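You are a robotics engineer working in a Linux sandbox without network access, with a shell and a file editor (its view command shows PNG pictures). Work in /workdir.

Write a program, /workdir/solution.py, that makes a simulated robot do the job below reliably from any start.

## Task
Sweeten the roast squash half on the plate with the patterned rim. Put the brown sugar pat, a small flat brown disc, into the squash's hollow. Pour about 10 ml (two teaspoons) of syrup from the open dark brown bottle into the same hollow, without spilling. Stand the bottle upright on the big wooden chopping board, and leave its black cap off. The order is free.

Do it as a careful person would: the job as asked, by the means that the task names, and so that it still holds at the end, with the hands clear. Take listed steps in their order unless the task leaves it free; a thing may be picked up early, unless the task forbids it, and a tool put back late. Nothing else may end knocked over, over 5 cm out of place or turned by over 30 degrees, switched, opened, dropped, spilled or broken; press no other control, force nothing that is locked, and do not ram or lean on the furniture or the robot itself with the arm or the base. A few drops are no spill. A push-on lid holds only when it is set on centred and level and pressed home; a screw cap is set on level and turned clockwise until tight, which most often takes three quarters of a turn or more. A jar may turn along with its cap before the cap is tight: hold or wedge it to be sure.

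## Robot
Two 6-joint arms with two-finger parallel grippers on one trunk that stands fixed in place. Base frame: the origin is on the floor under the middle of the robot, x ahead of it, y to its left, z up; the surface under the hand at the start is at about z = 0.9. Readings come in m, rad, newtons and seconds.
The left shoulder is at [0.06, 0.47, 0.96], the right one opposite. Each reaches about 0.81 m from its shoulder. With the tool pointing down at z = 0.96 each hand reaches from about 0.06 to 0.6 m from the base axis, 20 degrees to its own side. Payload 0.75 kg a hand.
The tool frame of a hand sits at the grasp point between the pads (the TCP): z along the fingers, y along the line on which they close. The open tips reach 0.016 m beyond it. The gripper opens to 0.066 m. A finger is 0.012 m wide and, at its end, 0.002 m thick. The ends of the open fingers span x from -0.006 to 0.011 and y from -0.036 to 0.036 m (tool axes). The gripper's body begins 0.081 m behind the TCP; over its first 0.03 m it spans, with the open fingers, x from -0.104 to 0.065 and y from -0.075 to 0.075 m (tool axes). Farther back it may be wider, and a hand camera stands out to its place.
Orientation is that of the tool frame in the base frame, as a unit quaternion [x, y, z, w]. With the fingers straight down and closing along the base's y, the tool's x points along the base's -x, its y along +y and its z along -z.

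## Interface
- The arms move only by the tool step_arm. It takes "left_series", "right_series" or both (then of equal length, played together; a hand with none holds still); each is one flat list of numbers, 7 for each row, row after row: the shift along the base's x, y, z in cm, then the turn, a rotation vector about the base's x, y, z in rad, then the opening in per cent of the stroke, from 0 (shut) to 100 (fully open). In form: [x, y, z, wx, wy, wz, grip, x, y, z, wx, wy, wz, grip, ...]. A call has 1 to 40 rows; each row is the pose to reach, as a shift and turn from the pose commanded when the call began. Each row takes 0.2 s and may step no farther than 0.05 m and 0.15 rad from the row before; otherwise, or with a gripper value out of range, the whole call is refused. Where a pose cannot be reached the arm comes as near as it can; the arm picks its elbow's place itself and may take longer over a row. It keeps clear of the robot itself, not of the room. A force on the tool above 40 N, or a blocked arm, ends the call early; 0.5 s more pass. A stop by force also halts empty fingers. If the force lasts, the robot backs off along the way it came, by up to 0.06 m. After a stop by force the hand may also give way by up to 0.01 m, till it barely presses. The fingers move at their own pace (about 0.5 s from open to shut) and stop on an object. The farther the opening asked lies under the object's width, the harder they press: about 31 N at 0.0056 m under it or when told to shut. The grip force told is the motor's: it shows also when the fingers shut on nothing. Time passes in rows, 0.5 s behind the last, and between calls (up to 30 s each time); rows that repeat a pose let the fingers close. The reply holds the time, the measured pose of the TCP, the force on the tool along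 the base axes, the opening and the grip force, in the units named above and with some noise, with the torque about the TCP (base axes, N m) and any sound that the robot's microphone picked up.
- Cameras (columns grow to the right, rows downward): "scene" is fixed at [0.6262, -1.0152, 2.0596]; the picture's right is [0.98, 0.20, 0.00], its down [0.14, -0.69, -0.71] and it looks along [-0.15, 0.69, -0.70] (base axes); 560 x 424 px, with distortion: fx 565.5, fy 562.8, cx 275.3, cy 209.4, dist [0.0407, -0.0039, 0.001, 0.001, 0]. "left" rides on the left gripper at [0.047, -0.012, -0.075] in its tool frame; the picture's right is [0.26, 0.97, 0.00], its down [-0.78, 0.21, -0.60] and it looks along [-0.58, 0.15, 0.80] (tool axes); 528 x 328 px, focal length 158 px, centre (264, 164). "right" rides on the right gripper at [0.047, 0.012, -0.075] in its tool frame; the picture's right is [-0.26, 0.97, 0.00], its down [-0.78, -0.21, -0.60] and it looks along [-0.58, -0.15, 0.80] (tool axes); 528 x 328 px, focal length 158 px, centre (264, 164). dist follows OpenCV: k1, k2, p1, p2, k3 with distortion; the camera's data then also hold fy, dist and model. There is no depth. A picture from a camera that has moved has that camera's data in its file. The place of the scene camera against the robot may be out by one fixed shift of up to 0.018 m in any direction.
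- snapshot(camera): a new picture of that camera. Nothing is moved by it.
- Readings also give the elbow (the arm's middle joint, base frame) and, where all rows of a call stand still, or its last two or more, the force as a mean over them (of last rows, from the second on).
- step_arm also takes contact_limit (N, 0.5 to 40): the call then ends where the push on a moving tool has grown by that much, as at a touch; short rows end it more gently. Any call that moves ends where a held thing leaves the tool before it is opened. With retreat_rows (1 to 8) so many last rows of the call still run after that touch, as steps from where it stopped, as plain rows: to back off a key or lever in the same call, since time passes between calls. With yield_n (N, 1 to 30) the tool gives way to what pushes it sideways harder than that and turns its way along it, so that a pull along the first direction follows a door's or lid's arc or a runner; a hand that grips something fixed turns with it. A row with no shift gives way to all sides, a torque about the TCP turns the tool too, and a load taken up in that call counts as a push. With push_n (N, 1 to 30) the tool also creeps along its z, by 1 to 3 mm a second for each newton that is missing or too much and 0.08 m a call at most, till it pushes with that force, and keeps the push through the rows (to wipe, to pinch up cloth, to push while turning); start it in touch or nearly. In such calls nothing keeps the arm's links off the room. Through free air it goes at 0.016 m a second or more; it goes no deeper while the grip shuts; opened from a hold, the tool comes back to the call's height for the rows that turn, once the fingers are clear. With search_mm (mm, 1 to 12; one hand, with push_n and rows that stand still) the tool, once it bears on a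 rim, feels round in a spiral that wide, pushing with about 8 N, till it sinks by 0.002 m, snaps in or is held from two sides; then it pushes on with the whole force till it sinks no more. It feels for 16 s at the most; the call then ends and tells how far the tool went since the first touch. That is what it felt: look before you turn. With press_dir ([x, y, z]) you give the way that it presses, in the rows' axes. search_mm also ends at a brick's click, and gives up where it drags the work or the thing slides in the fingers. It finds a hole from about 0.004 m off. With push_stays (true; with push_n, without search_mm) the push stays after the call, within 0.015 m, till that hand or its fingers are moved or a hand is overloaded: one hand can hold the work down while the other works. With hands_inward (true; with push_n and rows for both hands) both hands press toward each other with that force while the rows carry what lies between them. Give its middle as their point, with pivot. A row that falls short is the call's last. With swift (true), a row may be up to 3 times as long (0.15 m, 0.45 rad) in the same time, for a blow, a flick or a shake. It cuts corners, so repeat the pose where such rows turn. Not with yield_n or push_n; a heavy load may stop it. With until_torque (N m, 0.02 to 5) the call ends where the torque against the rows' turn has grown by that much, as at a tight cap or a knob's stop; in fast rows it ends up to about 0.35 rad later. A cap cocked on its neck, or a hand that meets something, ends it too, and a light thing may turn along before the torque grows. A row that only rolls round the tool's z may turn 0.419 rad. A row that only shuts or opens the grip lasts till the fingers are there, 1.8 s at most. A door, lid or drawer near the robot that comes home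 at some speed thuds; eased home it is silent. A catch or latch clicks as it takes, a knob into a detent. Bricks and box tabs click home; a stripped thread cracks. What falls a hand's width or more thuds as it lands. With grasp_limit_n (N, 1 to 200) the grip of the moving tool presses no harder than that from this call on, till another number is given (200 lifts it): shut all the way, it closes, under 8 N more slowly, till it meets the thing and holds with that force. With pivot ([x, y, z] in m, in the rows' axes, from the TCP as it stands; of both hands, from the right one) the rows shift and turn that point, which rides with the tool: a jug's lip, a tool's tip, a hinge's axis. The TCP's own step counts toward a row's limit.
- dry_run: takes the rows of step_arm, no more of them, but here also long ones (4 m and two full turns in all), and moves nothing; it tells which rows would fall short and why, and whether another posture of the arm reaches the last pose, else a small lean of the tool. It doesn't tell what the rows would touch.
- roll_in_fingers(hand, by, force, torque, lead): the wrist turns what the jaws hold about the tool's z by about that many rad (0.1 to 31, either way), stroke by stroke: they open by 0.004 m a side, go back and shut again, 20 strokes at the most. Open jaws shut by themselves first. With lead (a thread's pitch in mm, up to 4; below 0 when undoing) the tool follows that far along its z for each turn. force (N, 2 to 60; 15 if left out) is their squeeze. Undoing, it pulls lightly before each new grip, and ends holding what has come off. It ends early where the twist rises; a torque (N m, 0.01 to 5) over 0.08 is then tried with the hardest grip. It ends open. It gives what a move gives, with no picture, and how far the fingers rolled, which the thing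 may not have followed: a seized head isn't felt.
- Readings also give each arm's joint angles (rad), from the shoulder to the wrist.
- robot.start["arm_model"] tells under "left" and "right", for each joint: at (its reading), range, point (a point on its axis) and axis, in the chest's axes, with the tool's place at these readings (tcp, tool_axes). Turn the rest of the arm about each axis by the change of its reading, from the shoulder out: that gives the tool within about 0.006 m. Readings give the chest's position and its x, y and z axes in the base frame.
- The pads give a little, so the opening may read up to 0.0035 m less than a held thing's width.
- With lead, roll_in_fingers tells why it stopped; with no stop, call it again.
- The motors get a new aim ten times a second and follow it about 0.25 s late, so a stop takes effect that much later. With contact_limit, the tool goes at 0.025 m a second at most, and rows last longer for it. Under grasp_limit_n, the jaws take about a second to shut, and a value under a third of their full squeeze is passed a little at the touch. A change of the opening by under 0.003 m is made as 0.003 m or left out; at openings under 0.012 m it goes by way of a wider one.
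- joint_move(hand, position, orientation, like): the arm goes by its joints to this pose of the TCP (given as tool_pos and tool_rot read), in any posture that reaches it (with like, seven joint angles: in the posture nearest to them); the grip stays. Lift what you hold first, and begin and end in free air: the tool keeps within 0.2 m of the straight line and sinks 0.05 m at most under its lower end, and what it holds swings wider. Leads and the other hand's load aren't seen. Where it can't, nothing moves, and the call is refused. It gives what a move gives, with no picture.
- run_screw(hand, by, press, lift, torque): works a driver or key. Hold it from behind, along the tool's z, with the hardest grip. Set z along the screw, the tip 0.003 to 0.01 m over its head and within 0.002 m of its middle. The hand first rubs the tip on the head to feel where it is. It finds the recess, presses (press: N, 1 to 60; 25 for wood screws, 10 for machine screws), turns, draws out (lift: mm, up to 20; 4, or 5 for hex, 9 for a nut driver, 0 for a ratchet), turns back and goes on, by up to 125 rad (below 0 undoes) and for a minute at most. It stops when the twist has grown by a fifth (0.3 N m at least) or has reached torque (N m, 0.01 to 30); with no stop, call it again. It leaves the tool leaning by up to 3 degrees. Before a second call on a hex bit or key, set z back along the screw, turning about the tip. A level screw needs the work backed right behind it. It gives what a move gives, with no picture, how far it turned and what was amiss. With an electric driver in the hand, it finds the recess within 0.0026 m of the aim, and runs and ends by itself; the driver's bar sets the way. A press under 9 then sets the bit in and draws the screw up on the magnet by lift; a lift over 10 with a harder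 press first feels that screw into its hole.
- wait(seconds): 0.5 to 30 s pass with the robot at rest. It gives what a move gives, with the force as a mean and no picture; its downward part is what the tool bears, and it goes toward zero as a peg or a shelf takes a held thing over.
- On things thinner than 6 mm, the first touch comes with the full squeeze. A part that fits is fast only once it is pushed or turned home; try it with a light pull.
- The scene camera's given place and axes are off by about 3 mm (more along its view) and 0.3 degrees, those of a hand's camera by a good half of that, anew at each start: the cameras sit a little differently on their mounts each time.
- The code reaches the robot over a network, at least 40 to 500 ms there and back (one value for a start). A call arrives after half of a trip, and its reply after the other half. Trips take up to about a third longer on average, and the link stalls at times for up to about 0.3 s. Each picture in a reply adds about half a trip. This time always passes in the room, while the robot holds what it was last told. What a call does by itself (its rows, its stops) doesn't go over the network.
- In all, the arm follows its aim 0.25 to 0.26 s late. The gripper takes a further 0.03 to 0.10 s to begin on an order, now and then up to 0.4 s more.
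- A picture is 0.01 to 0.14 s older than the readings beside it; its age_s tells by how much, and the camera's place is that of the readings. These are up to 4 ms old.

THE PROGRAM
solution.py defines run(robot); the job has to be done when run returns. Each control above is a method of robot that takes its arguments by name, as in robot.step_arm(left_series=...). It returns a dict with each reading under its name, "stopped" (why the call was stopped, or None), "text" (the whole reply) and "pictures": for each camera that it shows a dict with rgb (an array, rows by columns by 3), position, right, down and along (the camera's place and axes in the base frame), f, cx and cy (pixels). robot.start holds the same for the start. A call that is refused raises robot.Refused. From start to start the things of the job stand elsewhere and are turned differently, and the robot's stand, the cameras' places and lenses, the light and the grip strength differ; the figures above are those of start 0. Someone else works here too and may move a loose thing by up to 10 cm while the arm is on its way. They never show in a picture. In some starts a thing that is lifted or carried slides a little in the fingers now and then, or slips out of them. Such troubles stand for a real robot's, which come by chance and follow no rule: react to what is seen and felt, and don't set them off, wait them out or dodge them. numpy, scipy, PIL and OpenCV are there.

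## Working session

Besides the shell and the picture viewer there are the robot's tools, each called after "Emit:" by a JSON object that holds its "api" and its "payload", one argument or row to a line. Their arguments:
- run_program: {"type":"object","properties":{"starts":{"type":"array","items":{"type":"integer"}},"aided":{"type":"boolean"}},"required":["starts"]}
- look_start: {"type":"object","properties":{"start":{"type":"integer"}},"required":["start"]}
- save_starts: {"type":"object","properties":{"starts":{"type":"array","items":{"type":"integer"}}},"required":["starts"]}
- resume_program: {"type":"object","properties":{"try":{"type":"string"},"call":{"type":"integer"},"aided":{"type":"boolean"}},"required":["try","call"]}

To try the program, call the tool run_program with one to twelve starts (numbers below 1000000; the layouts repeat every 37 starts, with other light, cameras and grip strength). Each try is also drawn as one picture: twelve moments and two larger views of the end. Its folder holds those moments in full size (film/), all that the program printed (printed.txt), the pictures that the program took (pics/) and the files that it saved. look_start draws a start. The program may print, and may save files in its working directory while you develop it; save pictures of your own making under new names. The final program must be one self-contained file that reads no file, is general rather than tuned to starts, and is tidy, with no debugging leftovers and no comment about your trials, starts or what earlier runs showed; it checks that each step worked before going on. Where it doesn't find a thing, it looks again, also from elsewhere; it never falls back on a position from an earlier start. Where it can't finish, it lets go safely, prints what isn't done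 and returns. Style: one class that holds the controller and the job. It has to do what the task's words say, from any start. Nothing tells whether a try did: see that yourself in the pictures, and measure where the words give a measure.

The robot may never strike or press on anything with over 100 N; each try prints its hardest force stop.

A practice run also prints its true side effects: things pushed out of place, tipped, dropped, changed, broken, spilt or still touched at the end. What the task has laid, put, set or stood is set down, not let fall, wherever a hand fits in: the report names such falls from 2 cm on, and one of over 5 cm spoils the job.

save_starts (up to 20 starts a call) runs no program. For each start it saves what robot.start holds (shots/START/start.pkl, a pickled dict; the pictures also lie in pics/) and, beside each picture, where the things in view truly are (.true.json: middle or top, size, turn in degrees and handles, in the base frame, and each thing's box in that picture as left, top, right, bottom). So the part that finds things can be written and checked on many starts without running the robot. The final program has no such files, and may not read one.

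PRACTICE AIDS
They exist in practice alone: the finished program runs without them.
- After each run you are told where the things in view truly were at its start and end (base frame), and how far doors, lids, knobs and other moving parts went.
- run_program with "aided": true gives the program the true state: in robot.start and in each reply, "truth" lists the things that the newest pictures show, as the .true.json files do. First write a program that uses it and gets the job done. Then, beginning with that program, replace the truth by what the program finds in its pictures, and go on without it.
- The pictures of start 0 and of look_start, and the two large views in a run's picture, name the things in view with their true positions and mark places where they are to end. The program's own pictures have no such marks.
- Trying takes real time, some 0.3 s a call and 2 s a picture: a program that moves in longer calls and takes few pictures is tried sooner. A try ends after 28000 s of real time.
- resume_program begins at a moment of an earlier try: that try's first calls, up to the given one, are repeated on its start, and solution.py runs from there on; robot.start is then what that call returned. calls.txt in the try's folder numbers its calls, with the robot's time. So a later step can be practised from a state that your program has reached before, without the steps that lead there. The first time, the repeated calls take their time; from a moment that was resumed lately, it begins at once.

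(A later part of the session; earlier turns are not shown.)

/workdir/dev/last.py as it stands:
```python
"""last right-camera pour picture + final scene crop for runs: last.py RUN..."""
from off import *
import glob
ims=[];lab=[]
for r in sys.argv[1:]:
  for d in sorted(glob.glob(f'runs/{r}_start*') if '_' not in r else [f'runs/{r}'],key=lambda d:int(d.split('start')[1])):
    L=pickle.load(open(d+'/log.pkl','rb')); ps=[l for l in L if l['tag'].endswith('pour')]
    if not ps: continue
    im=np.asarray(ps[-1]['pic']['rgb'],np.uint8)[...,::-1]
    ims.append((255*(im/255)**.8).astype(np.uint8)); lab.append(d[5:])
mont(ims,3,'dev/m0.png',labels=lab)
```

```bash
cd /workdir && sed -n 760,1080p dev/core.py; cat dev/mk.py; cat dev/dbg.py
```

```text
                raise Unfinished("the squash was lost from sight")
            self.note("lay", self.hollow, self.hollow - before)
            if np.linalg.norm(self.hollow - before) < 0.008:
                break
        self.move("right", self.tip_pose(self.hollow + 0.012 * UP, pat), 0.03, within=0.0015, tries=3)
        self.look("right")
        self.set_grip("right", self.state["right_gripper_width"] + 0.008)
        self.shift("right", 0, 0.06, 0.04)
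        self.set_grip("right", STROKE)

    def shows_pat(self, view):
        """Whether the pat's matt top stands out of the dark glaze in the hollow."""
        points, rgb, seen = self.overhead(view, self.hollow + 0.008 * UP, 0.02, 0.001)
        distance = np.linalg.norm((points - self.hollow)[..., :2], axis=-1)
        green = rgb[..., 1] + 5
        spot = cv2.erode(self.blur(green, 1), np.ones((6, 6)))[seen & (distance < 0.014)]
        self.note("patspot", spot.max() / np.percentile(green[distance < 0.02], 25))
        return spot.size > 0 and spot.max() > 1.3 * np.percentile(green[distance < 0.02], 25)

    def add_pat(self):
        if not self.holds("right"):
            if "right" in self.origin and self.shows_pat(self.watch_hollow()):
                return
            self.park("right")
            pat = self.seek("right", "sugar pat", self.find_pat)
            self.find_squash()
            self.take_pat(pat)
        self.find_squash()
        self.lay_pat()
        if not self.shows_pat(self.watch_hollow()):
            raise Unfinished("the sugar pat does not show in the hollow")

    # ------------------------------------------------------------------ the bottle

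    def upright_pose(self, point, axis):
        """The left hand's pose at this point for which an axis (tool frame) truly stands upright."""
        pose = self.posed(point, np.arctan2(-axis[2], -axis[0]))
        for _ in range(5):
            error = np.cross(self.true_axes("left", pose) @ axis, UP)
            out = self.outward("left", pose)
            pose[3] += error @ np.cross(UP, out)
            pose[4] += error @ out / np.cos(pose[3])
        return pose

    def standing_pose(self, foot):
        """The left hand's pose that holds the bottle upright with its foot at this point."""
        pose = self.upright_pose(foot, self.held.axis)
        return self.upright_pose(foot - self.true_axes("left", pose) @ self.held.foot, self.held.axis)

    def facing_pose(self, foot, back, rise, pitch):
        """The left hand's pose this far behind and above its grasp of the standing bottle; the pitch in degrees."""
        point = foot - back * self.outward("left", foot) + (GRASP_HEIGHT + rise) * UP
        return self.upright_pose(point, np.array([-np.cos(pitch * DEG), 0, -np.sin(pitch * DEG)]))

    def take_bottle(self):
        """Close in on the bottle step by step, looking anew before each, and shut the fingers on its label."""
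        foot = self.seek("left", "bottle", self.find_bottle)
        stages = ((0.14, 0.12, 50), (0.08, 0.025, 30), (0.04, 0, 28), (0.014, 0, 28), (-0.004, 0, 28))  # back, up, pitch
        stage = 0
        for _ in range(16):
            back, rise, pitch = stages[stage]
            back = min(back, np.linalg.norm((foot - SHOULDER["left"])[:2]) - 0.2)
            self.move("left", self.facing_pose(foot, back, rise, pitch), 0.12 if stage < 2 else 0.04,
                      within=0.002 if stage else 0.01)
            view = self.look("left")
            foot = self.find_bottle(view, foot, 0.12 if stage < 3 else 0.02)
            if foot is None:
                raise Unfinished("the bottle was lost from sight")
            miss = view.tcp + back * self.outward("left", foot) - foot - (GRASP_HEIGHT + rise) * UP
            aside = abs(miss @ view.tool[:, 1])
            self.note("bottle", stage, foot, miss, aside, self.lean["left"] / DEG)
            if np.linalg.norm(miss) > 0.035 and stage:
                stage = 0
            elif aside < (0.03, 0.012, 0.004, 0.004, 0.004)[stage]:
                stage += 1
            if stage == len(stages):
                break
        else:
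            raise Unfinished("the hand did not come to rest at the bottle")
        self.held = SimpleNamespace(foot=view.tool.T @ (foot - view.tcp) * [1, 0, 1], axis=view.tool.T @ UP)
        self.origin["left"] = foot
        self.set_grip("left", 0)
        if not self.holds("left"):
            raise Unfinished("the fingers missed the bottle")
        self.shift("left", 0, 0.05)
        self.check_bottle()

    def check_bottle(self):
        """See that the bottle is still in the hand, and how. Returns the view, with the bottle left out."""
        view = self.look("left")
        if not self.holds("left") or not self.find_held_bottle(view):
            raise Unfinished("the bottle slipped in the fingers")
        foot, axis = view.tcp + view.tool @ self.held.foot, view.tool @ self.held.axis
        self.hide(view, np.concatenate([self.circle_outline(view.eye, foot + height * axis, axis, radius, 16, 1)[0]
                                        for height, radius in BOTTLE_PROFILE]), 6)
        return view

    def stand_bottle(self, place):
        """Carry the bottle there upright, near the shoulder first and then straight outward; set it down and back off."""
        for toward in (self.pose("left"), place):
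            foot = SHOULDER["left"] * [1, 1, 0] + 0.38 * self.outward("left", toward) + CARRY_HEIGHT * UP
            self.move("left", self.standing_pose(foot), 0.12, within=0.012, tries=1)
        self.check_bottle()
        self.move("left", self.standing_pose(np.r_[place[:2], CARRY_HEIGHT]), 0.1, within=0.006)
        self.check_bottle()
        if not self.touch_down("left", self.standing_pose(place)):
            raise Unfinished("the bottle did not come to stand")
        self.nudge("left", self.posed(0.008 * UP))
        self.set_grip("left", STROKE)
        self.shift("left", 0.055, 0.025, 0.04)
        self.move("left", self.facing_pose(place, 0.12, 0.08, 45), 0.1, tries=0)
        foot = self.find_bottle(self.look("left"), place, 0.05)
        self.note("stands", foot, place)
        self.park("left")
        if foot is None and self.find_bottle(self.look("scene"), place, 0.08) is None:
            print("Not done: the bottle is not seen to stand where it was put.")

    def put_bottle_away(self):
        self.fetch_bottle()
        self.park("right")
        board = self.map_board(self.survey)
        spot = self.board_spot(board, np.minimum(board.bare, self.map_board(self.look("scene")).bare + 0.02))
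        if spot is None:
            spot = self.board_spot(board, board.bare)
        if spot is None:
            raise Unfinished("no free place was found on the board")
        self.stand_bottle(spot)

    def survey_board(self):
        """View the board from near the left shoulder, where whatever is in the hand's way also hides the wood."""
        for aside in (0, -0.12, 0.12):
            self.move("left", PARK["left"] + self.posed([0, aside, 0]), tries=0)
            self.survey = self.look("left")
            board = self.map_board(self.survey)
            if self.board_spot(board, board.bare) is not None:
                break

    def fetch_bottle(self):
        """Unless the bottle is in the hand: survey the board while the camera's view is free, then take the bottle."""
        if not self.holds("left"):
            self.survey_board()
            self.take_bottle()
            self.tip_view(self.survey)

    # ------------------------------------------------------------------ pouring

    @staticmethod
    def lip(foot, axis):
        """Where the stream leaves a tilted bottle: under the mouth, a little back along the neck."""
        down = axis * axis[2] - UP
        return foot + (BOTTLE_HEIGHT - 0.005) * axis + NECK * down / max(np.linalg.norm(down), 0.1)

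    def pour_pose(self, target, tilt, pitch=POUR_PITCH):
        """The left hand's pose with the bottle's lip over the target.

        For pouring the hand is all but level, so the bottle keeps its tilt even if it swivels between the pads. It is
        turned aside, which shortens the reach and keeps the wrist bent."""
        pose = self.posed(target + POUR_HEIGHT * UP, pitch, tilt, POUR_SIDE)
        for _ in range(8):
            pose[3] = self.steepest("left", pose[:3], pitch)
            axes = self.true_axes("left", pose)
            axis = axes @ self.held.axis
            pose[:2] = (target - self.lip(axes @ self.held.foot, axis))[:2]
            pose[4] += 1.2 * (tilt - np.arccos(axis[2]))
        return pose

    def aim(self):
        """The hollow's place in the left arm's own readings, from what its camera sees of the plate past the bottle."""
        target, sightings = self.hollow, 0
        self.raise_bottle()
        for back, tilt, pitch in ((0.07, 42, 16), (0.05, 54, 4), (0.09, 44, 20), (0.07, 58, 4)):
            point = target - back * self.outward("left", target) + 0.01 * UP
            self.move("left", self.pour_pose(point, tilt * DEG, pitch * DEG), 0.1, tries=1)
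            slant = 0 if sightings else 12 * DEG
            plate = self.find_plate(self.check_bottle(), target + self.plate - self.hollow, 0.04, 22, slant)
            if plate is not None:
                target, sightings = plate + self.hollow - self.plate, sightings + 1
                self.note("aim", target - self.hollow, self.lean["left"] / DEG)
            if sightings == 2:
                break
        if not sightings:
            raise Unfinished("the bottle could not be aimed at the hollow")
        return target

    def follow_slide(self):
        """Take up how the bottle now sits in the hand, if it has slid by more than the camera's doubt."""
        before = self.held
        self.find_held_bottle(self.look("left"))
        if np.linalg.norm(self.held.foot - before.foot + BOTTLE_HEIGHT * (self.held.axis - before.axis)) < 0.01:
            self.held = before

    def pour(self, target, dry):
        """Tip the bottle in short dips, each a little deeper, and measure the pool between them.

        Tilted slowly, syrup may dam up at the lip and then gush; a dip lets out a spoon's tip at a time. With nothing
        poured the pool would measure dry."""
        tilt = FIRST_TILT
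        rest = self.pour_pose(target, tilt + DIP[0])
        self.move("left", rest, 0.05, 0.25, within=0.003)
        trim = self.command["left"] - rest
        while self.dose < LEAST_DOSE:
            if tilt > LAST_TILT:
                raise Unfinished("no more syrup comes out of the bottle")
            poses = [self.pour_pose(target, tilt + back) for back in DIP]
            if np.linalg.norm((poses[0] - rest)[:3]) > 0.015:
                self.move("left", poses[0], 0.05, 0.25, within=0.003)
            stopped = self.play("left", [pose + trim for pose in poses])
            if stopped:
                self.nudge("left", self.posed(np.zeros(3), roll=DIP[0]), 3)
            rest = poses[-1]
            trim[:3] = np.clip(trim[:3] + 0.5 * self.miss("left", rest)[:3], -0.04, 0.04)
            gain = self.pool_volume(self.look("right")) - dry - self.dose
            self.dose += gain
            self.note("pour", tilt / DEG, self.dose)
            if stopped or not self.holds("left"):
                raise Unfinished(stopped or "the bottle slipped out of the fingers")
            wanted = min(DOSE - 0.5 - self.dose, 2)
            tilt += DEG * np.clip((wanted - 0.67 * max(gain, 0)) / 1.2, -2, 2)
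            self.follow_slide()
        self.dose = self.pool_volume(self.look("right")) - dry
        self.note("poured", self.dose)

    def raise_bottle(self):
        """Hold the bottle upright, high and near the shoulder; there the wrist is bent downward and free to turn aside."""
        foot = SHOULDER["left"] + 0.45 * self.outward("left", self.pose("left")) + 0.1 * UP
        self.move("left", self.standing_pose(foot), 0.1, tries=0)

    def right_bottle(self):
        """Turn the bottle upright on the spot, so that a last drop would still fall into the hollow, and draw it in.

        The shoulder can hardly lift the stretched arm with this load; swinging the hand aside first eases it."""
        roll = self.command["left"][4]
        if roll > 30 * DEG:
            self.nudge("left", self.posed(np.zeros(3), roll=20 * DEG - roll), 12)
            self.swivel("left", 50 * DEG)
            self.shift("left", 0.1, 0.03, 0.04)
        self.raise_bottle()

    def add_syrup(self):
        if self.dose > LEAST_DOSE - 0.5:
            return
        self.fetch_bottle()
        dry = self.pool_volume(self.watch_hollow()) - self.dose
        self.pour(self.aim(), dry)
        self.park("right")
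        self.right_bottle()
        if abs(self.dose - DOSE) > 3:
            print(f"Not done: the hollow got about {self.dose:.0f} ml of syrup instead of {DOSE:.0f} ml.")

    # ------------------------------------------------------------------ the job

    def park(self, hand):
        """Take a hand back, up and out of the way."""
        if np.linalg.norm((self.pose(hand) - PARK[hand])[:3]) > 0.03:
            if self.pose(hand)[2] < 1.04:
                self.shift(hand, 0.04 if hand == "right" else 0.1, 0.04, 0.1)
            pose = self.pose(hand)
            self.shift(hand, max(np.linalg.norm(pose[:2] - SHOULDER[hand][:2]) - 0.33, 0), max(1.13 - pose[2], 0), 0.15)
            self.move(hand, PARK[hand], 0.2, 0.6, tries=0)

    def recover(self):
        """After a mishap: the bottle upright if it is held, empty hands open and out of the way."""
        for hand in ("right", "left"):
            if not self.holds(hand):
                self.set_grip(hand, STROKE if hand == "left" else max(self.state["right_gripper_width"], 0.03))
                self.park(hand)
                self.set_grip(hand, STROKE)
            elif hand == "left":
                self.right_bottle()
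            else:
                self.shift(hand, 0, max(COUNTER + 0.09 - self.pose(hand)[2], 0))

    def put_pat_back(self):
        if self.holds("right"):
            self.move("right", self.origin["right"] + self.posed(0.045 * UP), 0.1)
            self.move("right", self.origin["right"] + self.posed(0.004 * UP), 0.04)
            self.set_grip("right", 0.042)
            self.recover()

    def finish(self):
        if self.holds("left"):
            self.stand_bottle(self.origin["left"])
        for hand in SHOULDER:
            self.park(hand)

    def get_ready(self):
        for hand in SHOULDER:
            self.calibrate_lens(self.view(hand, self.robot.start["pictures"][hand]))
            self.swing(hand, PARK[hand])

    def attempt(self, step, failure, tries):
        """Do a step, anew after each mishap; say so if it stays undone."""
        troubles = (Unfinished, self.robot.Refused)
        for _ in range(tries):
            try:
                return step()
            except troubles as trouble:
                reason = trouble
                self.note("TROUBLE", step.__name__, [str(trouble)])
                with suppress(*troubles):
                    self.recover()
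        print(f"Not done: {failure} ({reason}).")

    def do(self):
        self.attempt(self.get_ready, "the hands did not reach their starting places", 2)
        self.attempt(self.add_pat, "the sugar pat is not in the hollow", 5)
        self.attempt(self.put_pat_back, "the sugar pat is still in the hand", 2)
        self.attempt(self.add_syrup, "the syrup is not poured", 4)
        self.attempt(self.put_bottle_away, "the bottle does not stand on the board", 3)
        self.attempt(self.finish, "the hands are not clear", 2)

    def note(self, *values):
        pass


def run(robot):
    SquashJob(robot).do()
import sys,pickle
src=open('dev/core.py').read().split('\ndef run(robot)')[0]+open('dev/dbg.py').read()
if len(sys.argv)>2:
    l=pickle.load(open(f'runs/{sys.argv[2]}/log.pkl','rb'))[int(sys.argv[3])]; src+=f"\nMEM={l['mem']!r}\n"; print('call',l.get('call'),l['tag'])
src+=open(f'dev/{sys.argv[1]}.py').read(); compile(src,'s','exec'); open('solution.py','w').write(src)


import pickle, sys
np.set_printoptions(suppress=True, precision=4, linewidth=220)
class Counted:
    def __init__(s, robot): s._r=robot; s.calls=0; s.f=open('moves.txt','w'); s.start=robot.start; s.Refused=robot.Refused; s.t=0; s.truth=None
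    def __getattr__(s, n):
        f=getattr(s._r,n)
        def g(**k):
            s.calls+=1; r=f(**k); s.t=r.get('t',s.t); s.truth=r.get('truth')
            if n!='snapshot':
                h='left' if 'left_series' in k or k.get('hand')=='left' else 'right'
                print(s.calls,round(s.t,1),n,h[0],sys._getframe(2).f_code.co_name,len(k.get(h+'_series',[]))//7,np.round(r[h+'_tool_pos'],3),r[h+'_force'],np.round(np.delete(r[h+'_joint angles'],2),2),r[h+'_gripper_width'],'' if 'contact_limit' in k else r['stopped'] or '',file=s.f,flush=True)
            return r
        return g
class Debug(SquashJob):
    MUTE=('spot',)
    def __init__(s, robot):
        s.log=[]; s.tag=''; s.notes=open('notes.txt','w')
        super().__init__(Counted(robot))
    def note(s,*v):
        if v[0] in s.MUTE: return
        print(f"[{s.robot.t:.1f} c{s.robot.calls} p{len(s.log)-1}]",*[round(float(x),4) if isinstance(x,(float,np.floating)) else x[:30] if isinstance(x,str) else x for x in v],file=s.notes,flush=True)
    def truth(s,n):
        for t in s.robot.truth or s.state.get('truth') or []:
            if t['name']==n: return t
    def view(s,name,picture):
        f=sys._getframe(2 if sys._getframe(1).f_code.co_name=='look' else 1).f_code.co_name
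        s.log.append(dict(tag=f"{len(s.log)}{s.tag or f}",cam=name,pic=picture,call=s.robot.calls,t=s.robot.t,last={k:v for k,v in s.state.items() if k not in('pictures','text','arm_model')},truth=s.robot.truth or s.state.get('truth'),
            mem=pickle.dumps({k:v for k,v in vars(s).items() if k not in('robot','state','log','notes') and not hasattr(v,'rgb') and not callable(v)})))
        return super().view(name,picture)
    def recall(s):
        vars(s).update(pickle.loads(MEM)); s.tag=''
    def save(s): pickle.dump(s.log,open('log.pkl','wb'))
```

```bash
cd /workdir && cp dev/core.py dev/core_v6.py && python3 dev/mk.py full && cat dev/full.py && df -h . | tail -1 && du -sh runs
```

```text
def run(robot):
    e=Debug(robot)
    try: e.do()
    finally: e.save()
/dev/vda        252G  5.1G   77G   7% /
3.6G	runs
```

Emit:
{"api": "run_program", "payload": {
  "starts": [46,47,48,49,50,51,52,53,54,56],
  "aided": true
}}

```text
start 46: the program ran to its end; ended at 264 s after 169 calls; force stops 0; side effects: none; picture: runs/053_start46/film.png
truly, at the start (base frame, m): brown sugar pat middle [0.366, -0.347, 0.905], turned -93.0 degrees; squash top [0.41, -0.1, 0.919], turned -90.0 degrees; maple syrup bottle middle [0.367, 0.224, 0.975], turned 52.0 degrees; roast squash half middle [0.406, -0.107, 0.927], turned -90.0 degrees; butcher block board middle [0.774, 0.433, 0.919], turned -90.0 degrees; patterned plate middle [0.41, -0.1, 0.913], turned -90.0 degrees; syrup bottle cap middle [0.45, 0.25, 0.909], turned -90.0 degrees; steel vanilla cup middle [0.615, 0.182, 0.953], turned -90.0 degrees; mug middle [0.66, -0.16, 0.947], turned 110.0 degrees
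truly, at the end (base frame, m): squash top [0.41, -0.1, 0.919], turned -90.0 degrees; maple syrup bottle middle [0.68, 0.466, 1.013], turned 89.0 degrees; roast squash half middle [0.406, -0.107, 0.927], turned -90.0 degrees; butcher block board middle [0.774, 0.433, 0.919], turned -90.0 degrees; spice grater middle [0.576, 0.525, 0.947], turned -93.0 degrees; syrup bottle cap middle [0.45, 0.25, 0.909], turned -90.0 degrees; cinnamon stick middle [0.603, 0.337, 0.942], turned -148.0 degrees; patterned plate middle [0.41, -0.1, 0.913], turned -90.0 degrees
truly, parts that move: top baking cabinet drawer slides from 0 (shut) to 475 (open) mm: 0 at the start, 0 to 0 on the way, 0 at the end; second baking cabinet drawer slides from 0 (shut) to 475 (open) mm: 0 at the start, 0 to 0 on the way, 0 at the end; dial turns from 0 (shut) to 355 (open) degrees: 0 at the start, 0 to 0 on the way, 0 at the end; kitchen scale tare button slides from 0 (shut) to 2 (open) mm: -0 at the start, -0 to -0 on the way, -0 at the end; mill crank turns from 0 (shut) to 360 (open) degrees: 0 at the start, 0 to 0 on the way, 0 at the end; pepper mill plunger slides from 0 (shut) to 16 (open) mm: -0 at the start, -0 to -0 on the way, -0 at the end

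start 47: the program ran to its end; ended at 322 s after 174 calls; force stops 0; side effects: none; picture: runs/053_start47/film.png
truly, at the start (base frame, m): brown sugar pat middle [0.497, -0.253, 0.905], turned -150.0 degrees; squash top [0.41, -0.05, 0.919], turned -90.0 degrees; maple syrup bottle middle [0.434, 0.199, 0.975], turned 38.0 degrees; roast squash half middle [0.406, -0.057, 0.927], turned -90.0 degrees; butcher block board middle [0.774, 0.483, 0.919], turned -90.0 degrees; syrup bottle cap middle [0.45, 0.3, 0.909], turned -90.0 degrees; patterned plate middle [0.41, -0.05, 0.913], turned -90.0 degrees; steel vanilla cup middle [0.615, 0.232, 0.953], turned -90.0 degrees; top baking cabinet drawer middle [0.477, -0.42, 0.779], slid to 0.0 (shut 0.0, open 0.475); cinnamon stick middle [0.603, 0.387, 0.942], turned -148.0 degrees
truly, at the end (base frame, m): squash top [0.41, -0.05, 0.919], turned -90.0 degrees; maple syrup bottle middle [0.691, 0.531, 1.013], turned 79.0 degrees; roast squash half middle [0.406, -0.057, 0.927], turned -90.0 degrees; butcher block board middle [0.774, 0.483, 0.919], turned -90.0 degrees; syrup bottle cap middle [0.45, 0.3, 0.909], turned -90.0 degrees; spice grater middle [0.576, 0.575, 0.947], turned -93.0 degrees; cinnamon stick middle [0.603, 0.387, 0.942], turned -148.0 degrees; top baking cabinet drawer middle [0.477, -0.42, 0.779], slid to 0.0 (shut 0.0, open 0.475); patterned plate middle [0.41, -0.05, 0.913], turned -90.0 degrees; steel vanilla cup middle [0.615, 0.232, 0.953], turned -90.0 degrees
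truly, parts that move: top baking cabinet drawer slides from 0 (shut) to 475 (open) mm: 0 at the start, 0 to 0 on the way, 0 at the end; toaster oven door turns from 0 (shut) to 88 (open) degrees: -0 at the start, -0 to -0 on the way, -0 at the end; second baking cabinet drawer slides from 0 (shut) to 475 (open) mm: 0 at the start, 0 to 0 on the way, 0 at the end; kettle switch turns from 0 (shut) to 14 (open) degrees: 0 at the start, 0 to 0 on the way, 0 at the end; dial turns from 0 (shut) to 355 (open) degrees: 0 at the start, 0 to 0 on the way, 0 at the end; mill hatch turns from 0 (shut) to 40 (open) degrees: 0 at the start, 0 to 0 on the way, 0 at the end; mill crank turns from 0 (shut) to 360 (open) degrees: 0 at the start, 0 to 0 on the way, 0 at the end; pepper mill plunger slides from 0 (shut) to 16 (open) mm: -0 at the start, -0 to -0 on the way, -0 at the end

start 48: the program ran to its end; ended at 263 s after 166 calls; force stops 0; side effects: none; picture: runs/053_start48/film.png
truly, at the start (base frame, m): brown sugar pat middle [0.331, -0.325, 0.905], turned -87.0 degrees; squash top [0.41, -0.1, 0.919], turned -90.0 degrees; maple syrup bottle middle [0.387, 0.111, 0.975], turned -24.0 degrees; roast squash half middle [0.406, -0.107, 0.927], turned -90.0 degrees; butcher block board middle [0.809, 0.446, 0.919], turned 87.0 degrees; patterned plate middle [0.41, -0.1, 0.913], turned -90.0 degrees; syrup bottle cap middle [0.45, 0.25, 0.909], turned -90.0 degrees
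truly, at the end (base frame, m): squash top [0.41, -0.1, 0.919], turned -90.0 degrees; maple syrup bottle middle [0.608, 0.594, 1.013], turned 35.0 degrees; roast squash half middle [0.406, -0.107, 0.927], turned -90.0 degrees; butcher block board middle [0.809, 0.446, 0.919], turned 87.0 degrees; pepper mill plunger middle [0.613, 0.47, 1.13], slid to -0.0 (shut 0.0, open 0.016); pepper mill barrel middle [0.613, 0.47, 1.064], turned 87.0 degrees; mill crank middle [0.656, 0.437, 1.061], turned to 0.0 degrees (shut 0.0, open 360.0); steel pepper mill middle [0.613, 0.47, 0.982], turned 87.0 degrees; mill hatch middle [0.677, 0.443, 1.016], turned to 0.0 degrees (shut 0.0, open 40.0); syrup bottle cap middle [0.45, 0.25, 0.909], turned -90.0 degrees; chrome crank mill middle [0.673, 0.467, 0.995], turned 9.0 degrees; patterned plate middle [0.41, -0.1, 0.913], turned -90.0 degrees; sign card middle [0.626, 0.313, 0.938], turned 86.0 degrees
truly, parts that move: pepper mill plunger slides from 0 (shut) to 16 (open) mm: -0 at the start, -0 to -0 on the way, -0 at the end; mill crank turns from 0 (shut) to 360 (open) degrees: 0 at the start, 0 to 0 on the way, 0 at the end; mill hatch turns from 0 (shut) to 40 (open) degrees: 0 at the start, 0 to 0 on the way, 0 at the end; top baking cabinet drawer slides from 0 (shut) to 475 (open) mm: 0 at the start, 0 to 0 on the way, 0 at the end; dial turns from 0 (shut) to 355 (open) degrees: 0 at the start, 0 to 0 on the way, 0 at the end; right crockery cupboard door turns from 0 (shut) to 108 (open) degrees: 0 at the start, 0 to 0 on the way, 0 at the end; kitchen scale tare button slides from 0 (shut) to 2 (open) mm: -0 at the start, -0 to -0 on the way, -0 at the end

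start 49: the program ran to its end; ended at 270 s after 178 calls; force stops 0; side effects: none; picture: runs/053_start49/film.png
truly, at the start (base frame, m): brown sugar pat middle [0.284, -0.262, 0.905], turned 104.0 degrees; squash top [0.41, -0.05, 0.919], turned -90.0 degrees; maple syrup bottle middle [0.432, 0.229, 0.975], turned -173.0 degrees; roast squash half middle [0.406, -0.057, 0.927], turned -90.0 degrees; butcher block board middle [0.803, 0.495, 0.919], turned 4.0 degrees; patterned plate middle [0.41, -0.05, 0.913], turned -90.0 degrees; syrup bottle cap middle [0.45, 0.3, 0.909], turned -90.0 degrees; mug middle [0.66, -0.11, 0.947], turned 110.0 degrees
truly, at the end (base frame, m): squash top [0.41, -0.05, 0.919], turned -90.0 degrees; maple syrup bottle middle [0.562, 0.443, 1.013], turned -143.0 degrees; roast squash half middle [0.406, -0.057, 0.927], turned -90.0 degrees; butcher block board middle [0.803, 0.495, 0.919], turned 4.0 degrees; syrup bottle cap middle [0.45, 0.3, 0.909], turned -90.0 degrees; patterned plate middle [0.41, -0.05, 0.913], turned -90.0 degrees; sign card middle [0.649, 0.661, 0.938], turned 3.0 degrees
truly, parts that move: top baking cabinet drawer slides from 0 (shut) to 475 (open) mm: 0 at the start, 0 to 0 on the way, 0 at the end; second baking cabinet drawer slides from 0 (shut) to 475 (open) mm: 0 at the start, 0 to 0 on the way, 0 at the end; dial turns from 0 (shut) to 355 (open) degrees: 0 at the start, 0 to 0 on the way, 0 at the end; kitchen scale tare button slides from 0 (shut) to 2 (open) mm: -0 at the start, -0 to -0 on the way, -0 at the end; mill hatch turns from 0 (shut) to 40 (open) degrees: 0 at the start, 0 to 0 on the way, 0 at the end; mill crank turns from 0 (shut) to 360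 (open) degrees: 0 at the start, 0 to 0 on the way, 0 at the end; pepper mill plunger slides from 0 (shut) to 16 (open) mm: -0 at the start, -0 to -0 on the way, -0 at the end

start 50: the program ran to its end; ended at 302 s after 204 calls; force stops 0; side effects: none; picture: runs/053_start50/film.png
truly, at the start (base frame, m): brown sugar pat middle [0.486, -0.265, 0.905], turned 72.0 degrees; squash top [0.41, -0.05, 0.919], turned -90.0 degrees; maple syrup bottle middle [0.371, 0.22, 0.975], turned -165.0 degrees; roast squash half middle [0.406, -0.057, 0.927], turned -90.0 degrees; butcher block board middle [0.787, 0.448, 0.919], turned 180.0 degrees; syrup bottle cap middle [0.45, 0.3, 0.909], turned -90.0 degrees; cinnamon stick middle [0.525, 0.257, 0.942], turned 174.0 degrees; cinnamon stick middle [0.528, 0.276, 0.942], turned 179.0 degrees; cinnamon stick middle [0.531, 0.295, 0.942], turned -176.0 degrees; whole nutmeg middle [0.529, 0.356, 0.949], turned 168.0 degrees; nutmeg dish middle [0.529, 0.368, 0.949], turned 180.0 degrees; whole nutmeg middle [0.529, 0.38, 0.949], turned -172.0 degrees; patterned plate middle [0.41, -0.05, 0.913], turned -90.0 degrees; tasting spoon middle [0.532, 0.493, 0.945], turned -87.0 degrees; top baking cabinet drawer middle [0.477, -0.42, 0.779], slid to 0.0 (shut 0.0, open 0.475)
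truly, at the end (base frame, m): squash top [0.41, -0.05, 0.919], turned -90.0 degrees; maple syrup bottle middle [0.647, 0.435, 1.013], turned -131.0 degrees; roast squash half middle [0.406, -0.057, 0.927], turned -90.0 degrees; butcher block board middle [0.787, 0.448, 0.919], turned 180.0 degrees; tasting spoon middle [0.532, 0.493, 0.945], turned -87.0 degrees; whole nutmeg middle [0.529, 0.38, 0.949], turned -172.0 degrees; nutmeg dish middle [0.529, 0.368, 0.949], turned 180.0 degrees; whole nutmeg middle [0.529, 0.356, 0.949], turned 168.0 degrees; steel vanilla cup middle [0.537, 0.608, 0.953], turned 180.0 degrees; syrup bottle cap middle [0.45, 0.3, 0.909], turned -90.0 degrees; cinnamon stick middle [0.531, 0.295, 0.942], turned -176.0 degrees; cinnamon stick middle [0.528, 0.276, 0.942], turned 179.0 degrees; cinnamon stick middle [0.525, 0.257, 0.942], turned 174.0 degrees; patterned plate middle [0.41, -0.05, 0.913], turned -90.0 degrees
truly, parts that move: top baking cabinet drawer slides from 0 (shut) to 475 (open) mm: 0 at the start, 0 to 0 on the way, 0 at the end; pepper mill plunger slides from 0 (shut) to 16 (open) mm: -0 at the start, -0 to -0 on the way, -0 at the end; dial turns from 0 (shut) to 355 (open) degrees: 0 at the start, 0 to 0 on the way, 0 at the end; mill crank turns from 0 (shut) to 360 (open) degrees: 0 at the start, 0 to 0 on the way, 0 at the end

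start 51: the program ran to its end; ended at 242 s after 167 calls; force stops 0; side effects: none; picture: runs/053_start51/film.png
truly, at the start (base frame, m): brown sugar pat middle [0.365, -0.333, 0.905], turned -139.0 degrees; squash top [0.41, 0.0, 0.919], turned -90.0 degrees; maple syrup bottle middle [0.399, 0.235, 0.975], turned 159.0 degrees; roast squash half middle [0.406, -0.007, 0.927], turned -90.0 degrees; butcher block board middle [0.774, 0.533, 0.919], turned -90.0 degrees; patterned plate middle [0.41, 0.0, 0.913], turned -90.0 degrees; syrup bottle cap middle [0.45, 0.35, 0.909], turned -90.0 degrees; steel vanilla cup middle [0.615, 0.282, 0.953], turned -90.0 degrees; top baking cabinet drawer middle [0.477, -0.37, 0.779], slid to 0.0 (shut 0.0, open 0.475); cinnamon stick middle [0.603, 0.437, 0.942], turned -148.0 degrees
truly, at the end (base frame, m): squash top [0.41, 0.0, 0.919], turned -90.0 degrees; maple syrup bottle middle [0.686, 0.534, 1.013], turned -161.0 degrees; roast squash half middle [0.406, -0.007, 0.927], turned -90.0 degrees; butcher block board middle [0.774, 0.533, 0.919], turned -90.0 degrees; syrup bottle cap middle [0.45, 0.35, 0.909], turned -90.0 degrees; cinnamon stick middle [0.603, 0.437, 0.942], turned -148.0 degrees; spice grater middle [0.576, 0.625, 0.947], turned -93.0 degrees; steel vanilla cup middle [0.615, 0.282, 0.953], turned -90.0 degrees
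truly, parts that move: top baking cabinet drawer slides from 0 (shut) to 475 (open) mm: 0 at the start, 0 to 0 on the way, 0 at the end; dial turns from 0 (shut) to 355 (open) degrees: 0 at the start, 0 to 0 on the way, 0 at the end; mill crank turns from 0 (shut) to 360 (open) degrees: 0 at the start, 0 to 0 on the way, 0 at the end; pepper mill plunger slides from 0 (shut) to 16 (open) mm: -0 at the start, -0 to -0 on the way, -0 at the end

start 52: the program ran to its end; ended at 237 s after 159 calls; force stops 0; side effects: none; picture: runs/053_start52/film.png
truly, at the start (base frame, m): brown sugar pat middle [0.318, -0.444, 0.905], turned -70.0 degrees; squash top [0.41, -0.15, 0.919], turned -90.0 degrees; maple syrup bottle middle [0.432, 0.124, 0.975], turned 66.0 degrees; roast squash half middle [0.406, -0.157, 0.927], turned -90.0 degrees; butcher block board middle [0.819, 0.409, 0.919], turned 176.0 degrees; patterned plate middle [0.41, -0.15, 0.913], turned -90.0 degrees; syrup bottle cap middle [0.45, 0.2, 0.909], turned -90.0 degrees; cinnamon stick middle [0.546, 0.235, 0.942], turned 170.0 degrees; cinnamon stick middle [0.55, 0.254, 0.942], turned 175.0 degrees; cinnamon stick middle [0.554, 0.272, 0.942], turned -180.0 degrees; nutmeg dish middle [0.556, 0.346, 0.949], turned 176.0 degrees
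truly, at the end (base frame, m): squash top [0.405, -0.153, 0.919], turned -90.0 degrees; maple syrup bottle middle [0.701, 0.458, 1.013], turned 107.0 degrees; roast squash half middle [0.401, -0.16, 0.927], turned -90.0 degrees; butcher block board middle [0.819, 0.409, 0.919], turned 176.0 degrees; tasting spoon middle [0.567, 0.47, 0.945], turned -91.0 degrees; whole nutmeg middle [0.557, 0.357, 0.949], turned -176.0 degrees; nutmeg dish middle [0.556, 0.346, 0.949], turned 176.0 degrees; whole nutmeg middle [0.555, 0.334, 0.949], turned 164.0 degrees; steel vanilla cup middle [0.579, 0.585, 0.953], turned 176.0 degrees; patterned plate middle [0.41, -0.15, 0.913], turned -90.0 degrees; cinnamon stick middle [0.554, 0.272, 0.942], turned -180.0 degrees; cinnamon stick middle [0.55, 0.254, 0.942], turned 175.0 degrees; cinnamon stick middle [0.546, 0.235, 0.942], turned 170.0 degrees; syrup bottle cap middle [0.45, 0.2, 0.909], turned -90.0 degrees; top baking cabinet drawer middle [0.477, -0.52, 0.779], slid to 0.0 (shut 0.0, open 0.475)
truly, parts that move: top baking cabinet drawer slides from 0 (shut) to 475 (open) mm: 0 at the start, 0 to 0 on the way, 0 at the end; second baking cabinet drawer slides from 0 (shut) to 475 (open) mm: 0 at the start, 0 to 0 on the way, 0 at the end; dial turns from 0 (shut) to 355 (open) degrees: 0 at the start, 0 to 0 on the way, 0 at the end; pepper mill plunger slides from 0 (shut) to 16 (open) mm: -0 at the start, -0 to -0 on the way, -0 at the end; mill crank turns from 0 (shut) to 360 (open) degrees: 0 at the start, 0 to 0 on the way, 0 at the end; mill hatch turns from 0 (shut) to 40 (open) degrees: 0 at the start, 0 to 0 on the way, 0 at the end

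start 53: the program ran to its end; ended at 281 s after 174 calls; force stops 0; side effects: none; picture: runs/053_start53/film.png
truly, at the start (base frame, m): brown sugar pat middle [0.465, -0.287, 0.905], turned 77.0 degrees; squash top [0.41, -0.05, 0.919], turned -90.0 degrees; maple syrup bottle middle [0.372, 0.25, 0.975], turned -89.0 degrees; roast squash half middle [0.406, -0.057, 0.927], turned -90.0 degrees; butcher block board middle [0.774, 0.483, 0.919], turned -90.0 degrees; patterned plate middle [0.41, -0.05, 0.913], turned -90.0 degrees; syrup bottle cap middle [0.45, 0.3, 0.909], turned -90.0 degrees; steel vanilla cup middle [0.615, 0.232, 0.953], turned -90.0 degrees; cinnamon stick middle [0.603, 0.387, 0.942], turned -148.0 degrees; mug middle [0.66, -0.11, 0.947], turned 110.0 degrees
truly, at the end (base frame, m): squash top [0.407, -0.052, 0.919], turned -89.0 degrees; maple syrup bottle middle [0.712, 0.495, 1.013], turned -44.0 degrees; roast squash half middle [0.404, -0.059, 0.927], turned -89.0 degrees; butcher block board middle [0.774, 0.483, 0.919], turned -90.0 degrees; syrup bottle cap middle [0.45, 0.3, 0.909], turned -90.0 degrees; spice grater middle [0.576, 0.575, 0.947], turned -93.0 degrees; cinnamon stick middle [0.603, 0.387, 0.942], turned -148.0 degrees; steel vanilla cup middle [0.615, 0.232, 0.953], turned -90.0 degrees; patterned plate middle [0.41, -0.05, 0.913], turned -90.0 degrees
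truly, parts that move: top baking cabinet drawer slides from 0 (shut) to 475 (open) mm: 0 at the start, 0 to 0 on the way, 0 at the end; toaster oven door turns from 0 (shut) to 88 (open) degrees: -0 at the start, -0 to -0 on the way, -0 at the end; third baking cabinet drawer slides from 0 (shut) to 475 (open) mm: 0 at the start, 0 to 0 on the way, 0 at the end; dial turns from 0 (shut) to 355 (open) degrees: 0 at the start, 0 to 0 on the way, 0 at the end; kitchen scale tare button slides from 0 (shut) to 2 (open) mm: -0 at the start, -0 to -0 on the way, -0 at the end; mill crank turns from 0 (shut) to 360 (open) degrees: 0 at the start, 0 to 0 on the way, 0 at the end; pepper mill plunger slides from 0 (shut) to 16 (open) mm: -0 at the start, -0 to -0 on the way, -0 at the end

start 54: the program ran to its end; ended at 315 s after 165 calls; force stops 0; side effects: none; picture: runs/053_start54/film.png
truly, at the start (base frame, m): brown sugar pat middle [0.321, -0.317, 0.905], turned 50.0 degrees; squash top [0.41, 0.0, 0.919], turned -90.0 degrees; maple syrup bottle middle [0.427, 0.267, 0.975], turned 152.0 degrees; roast squash half middle [0.406, -0.007, 0.927], turned -90.0 degrees; butcher block board middle [0.774, 0.533, 0.919], turned -90.0 degrees; patterned plate middle [0.41, 0.0, 0.913], turned -90.0 degrees; syrup bottle cap middle [0.45, 0.35, 0.909], turned -90.0 degrees; steel vanilla cup middle [0.615, 0.282, 0.953], turned -90.0 degrees; mug middle [0.66, -0.06, 0.947], turned 110.0 degrees; cinnamon stick middle [0.603, 0.437, 0.942], turned -148.0 degrees
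truly, at the end (base frame, m): squash top [0.405, -0.001, 0.919], turned -89.0 degrees; maple syrup bottle middle [0.686, 0.431, 1.013], turned 179.0 degrees; roast squash half middle [0.401, -0.008, 0.927], turned -89.0 degrees; butcher block board middle [0.774, 0.533, 0.919], turned -90.0 degrees; syrup bottle cap middle [0.45, 0.35, 0.909], turned -90.0 degrees; cinnamon stick middle [0.603, 0.437, 0.942], turned -148.0 degrees; spice grater middle [0.576, 0.625, 0.947], turned -93.0 degrees; steel vanilla cup middle [0.615, 0.282, 0.953], turned -90.0 degrees
truly, parts that move: top baking cabinet drawer slides from 0 (shut) to 475 (open) mm: 0 at the start, 0 to 0 on the way, 0 at the end; second baking cabinet drawer slides from 0 (shut) to 475 (open) mm: 0 at the start, 0 to 0 on the way, 0 at the end; dial turns from 0 (shut) to 355 (open) degrees: 0 at the start, 0 to 0 on the way, 0 at the end; mill crank turns from 0 (shut) to 360 (open) degrees: 0 at the start, 0 to 0 on the way, 0 at the end

start 56: the program ran to its end; ended at 224 s after 158 calls; force stops 0; side effects: none; picture: runs/053_start56/film.png
truly, at the start (base frame, m): brown sugar pat middle [0.303, -0.321, 0.905], turned 86.0 degrees; squash top [0.41, -0.05, 0.919], turned -90.0 degrees; maple syrup bottle middle [0.478, 0.167, 0.975], turned 85.0 degrees; roast squash half middle [0.406, -0.057, 0.927], turned -90.0 degrees; butcher block board middle [0.774, 0.483, 0.919], turned -90.0 degrees; patterned plate middle [0.41, -0.05, 0.913], turned -90.0 degrees; syrup bottle cap middle [0.45, 0.3, 0.909], turned -90.0 degrees; steel vanilla cup middle [0.615, 0.232, 0.953], turned -90.0 degrees; mug middle [0.66, -0.11, 0.947], turned 110.0 degrees
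truly, at the end (base frame, m): squash top [0.409, -0.05, 0.919], turned -89.0 degrees; maple syrup bottle middle [0.697, 0.471, 1.013], turned 122.0 degrees; roast squash half middle [0.405, -0.057, 0.927], turned -89.0 degrees; butcher block board middle [0.774, 0.483, 0.919], turned -90.0 degrees; syrup bottle cap middle [0.45, 0.3, 0.909], turned -90.0 degrees; spice grater middle [0.576, 0.575, 0.947], turned -93.0 degrees; cinnamon stick middle [0.603, 0.387, 0.942], turned -148.0 degrees; top baking cabinet drawer middle [0.477, -0.42, 0.779], slid to 0.0 (shut 0.0, open 0.475); steel vanilla cup middle [0.615, 0.232, 0.953], turned -90.0 degrees; patterned plate middle [0.41, -0.05, 0.913], turned -90.0 degrees
truly, parts that move: top baking cabinet drawer slides from 0 (shut) to 475 (open) mm: 0 at the start, 0 to 0 on the way, 0 at the end; dial turns from 0 (shut) to 355 (open) degrees: 0 at the start, 0 to 0 on the way, 0 at the end; kitchen scale tare button slides from 0 (shut) to 2 (open) mm: -0 at the start, -0 to -0 on the way, -0 at the end; mill crank turns from 0 (shut) to 360 (open) degrees: 0 at the start, 0 to 0 on the way, 0 at the end; pepper mill plunger slides from 0 (shut) to 16 (open) mm: -0 at the start, -0 to -0 on the way, -0 at the end
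```

```bash
cd /workdir && python3 dev/rp.py 053 | cut -c1-260 | grep -v "^  shut\|^  down" ; grep -h TROUBLE runs/053_*/notes.txt; python3 dev/last.py 053
```

```text
== runs/053_start46 
  pour 89.7:1.8 90.4:4.3 90.7:6.1 91.3:8.5 90.8:9.7 | noise [-0.19] => ['9.9667']
  lip-hollow [ -7.   1. 149.] tilt 79 79.5 lean [-1.6  1.   0. ] aim ['[-0.0049 -0.0048 0.0005', '[-0.0128 -0.0082 0.0053']
  pat [([5, -3, 47], 0), ([-1, 0, 12], 1), ([-1, 0, 4], 0), ([-1, 0, 4], 0)] held ['0.0016 -0.0008 0.8889 16'] straddle 1
  maxforce [(21, '132l'), (22, '70l')] stops []
== runs/053_start47 
  pour 88.1:2.1 88.7:4.3 89.1:5.6 90.0:8.6 89.2:10.1 | noise [-0.19] => ['10.0523']
  lip-hollow [ -6.  -2. 152.] tilt 78 77.3 lean [-2.8  0.7  0. ] aim ['[-0.0114 0.0009 -0.0018', '[-0.0175 -0.0006 -0.0003']
  pat [([11, -12, 45], 1), ([1, -1, 46], 3), ([-1, 0, 11], 3), ([-1, 0, 4], 0), ([-1, 0, 4], 0)] held ['0.0025 -0.0002 1.0 14'] straddle 4
  maxforce [(19, '121l'), (20, '145l')] stops []
== runs/053_start48 
  pour 88.1:0.5 89.6:2.0 90.4:4.2 90.9:6.5 91.2:8.6 90.9:9.9 | noise [-0.05] => ['9.8669']
  lip-hollow [ -5.   1. 148.] tilt 79 79.3 lean [-5.4 -1.2  0. ] aim ['[-0.0114 0.0004 0.0004', '[-0.0134 0.0008 0.0019']
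  pat [([-1, -3, 12], 1), ([-1, -3, 4], 0), ([-1, -3, 4], 0)] held ['0.0014 -0.0007 0.9375 15'] straddle 1
  maxforce [(22, '73l'), (24, '22r')] stops []
== runs/053_start49 
  pour 91.1:2.2 91.7:4.9 91.9:6.7 92.6:9.6 | noise [-0.33] => ['9.556']
  lip-hollow [ -0.  -1. 147.] tilt 81 80.7 lean [-2.9  0.8  0. ] aim ['[ 0.0338 -0.018 0.0074', '[ 0.0303 -0.0192 0.0105']
  pat [([-3, 13, 41], 1), ([3, -1, 45], 1), ([-1, -1, 13], 1), ([-1, -1, 4], 0), ([-1, -1, 4], 0)] held ['0.0017 -0.0011 1.0 16'] straddle 1
  maxforce [(25, '28r'), (26, '40r')] stops []
== runs/053_start50 
  pour 88.0:0.9 89.3:2.3 90.2:5.1 90.3:6.3 91.3:8.6 90.7:10.2 | noise [0.03] => ['10.2672']
   [34.6 c27 p10] TROUBLE add_pat ['the fingers missed the sugar pat']
  lip-hollow [  2.   4. 146.] tilt 81 79.4 lean [ 2.3 -1.8  0. ] aim ['[ 0.0008 0.0092 -0.0045', '[ 0.007 0.0189 -0.0044']
  pat [([-51, -75, 38], 1), ([6, -3, 44], 1), ([-1, -1, 11], 1), ([-1, -1, 4], 0), ([-1, -1, 4], 0)] held ['0.0014 -0.0004 0.8 12'] straddle 4
  maxforce [(18, '178l'), (22, '65r')] stops []
== runs/053_start51 
  pour 88.1:0.6 89.5:2.4 90.2:4.2 90.8:7.1 90.9:9.0 | noise [-0.] => ['9.0365']
  lip-hollow [ -5.  -0. 149.] tilt 80 79.0 lean [-2.9 -0.6  0. ] aim ['[ 0.0041 -0.0211 -0.0069', '[ 0.0007 -0.0201 -0.0071']
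  pat [([-6, 0, 54], 2), ([-2, 1, 54], 4), ([-2, -1, 11], 3), ([-2, -1, 4], 0), ([-2, -1, 4], 0)] held ['0.0026 0.0001 1.0 15'] straddle 1
  maxforce [(32, '44r'), (32, '29r')] stops []
== runs/053_start52 
  pour 89.5:0.7 90.4:2.5 91.1:4.5 91.7:6.5 92.2:9.9 | noise [-0.65] => ['9.1924']
  lip-hollow [ -5.   6. 138.] tilt 81 80.6 lean [-3.1 -1.6  0. ] aim ['[-0.0274 -0.0153 0.0051', '[-0.0253 -0.0109 0.0012']
  pat [([-2, -1, 7], 1), ([-2, -1, 4], 0), ([-2, -1, 4], 0)] held ['0.0024 -0.0012 1.0 20'] straddle 1
  maxforce [(24, '21r'), (26, '72l')] stops []
== runs/053_start53 
  pour 89.7:1.6 90.4:3.1 91.3:4.9 91.9:7.6 92.0:9.6 | noise [-0.21] => ['9.5531']
  lip-hollow [ -1.   7. 136.] tilt 80 80.8 lean [ 2.5 -1.2  0. ] aim ['[-0.009 0.0001 -0.0081', '[-0.0076 0.0094 -0.0095']
  pat [([3, -3, 47], 2), ([-1, 0, 7], 1), ([0, 0, 4], 0), ([0, 0, 4], 0)] held ['0.0033 -0.0006 0.9412 16'] straddle 5
  maxforce [(28, '152l'), (30, '151l')] stops []
== runs/053_start54 
  pour 88.1:0.9 89.3:3.2 89.7:5.6 90.1:7.7 90.4:9.5 | noise [-0.04] => ['9.5461']
  lip-hollow [ -8.   5. 150.] tilt 78 78.8 lean [ 0.2 -2.5  0. ] aim ['[-0.0359 -0.0044 -0.0056', '[-0.0344 -0.0024 -0.0062']
  pat [([5, 0, 44], 1), ([-2, 0, 6], 1), ([-1, 0, 4], 0), ([-1, 0, 4], 0)] held ['0.0001 0.0002 1.0 11'] straddle 3
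  maxforce [(22, '35r'), (25, '33r')] stops []
== runs/053_start56 
  pour 88.2:0.9 89.3:3.1 89.7:5.0 90.3:7.1 90.9:9.7 | noise [-0.27] => ['9.8068']
  lip-hollow [ -2.   2. 148.] tilt 80 79.3 lean [ 0.2 -0.2  0. ] aim ['[ 0.0135 0.0023 -0.0019', '[0.0123 0.0097 0.002 ']
  pat [([2, 3, 47], 1), ([-2, -3, 8], 1), ([-2, -2, 4], 0), ([-2, -2, 4], 0)] held ['0.0008 -0.0004 0.9333 14'] straddle 1
  maxforce [(23, '26r'), (23, '135l')] stops []
[34.6 c27 p10] TROUBLE add_pat ['the fingers missed the sugar pat']
```

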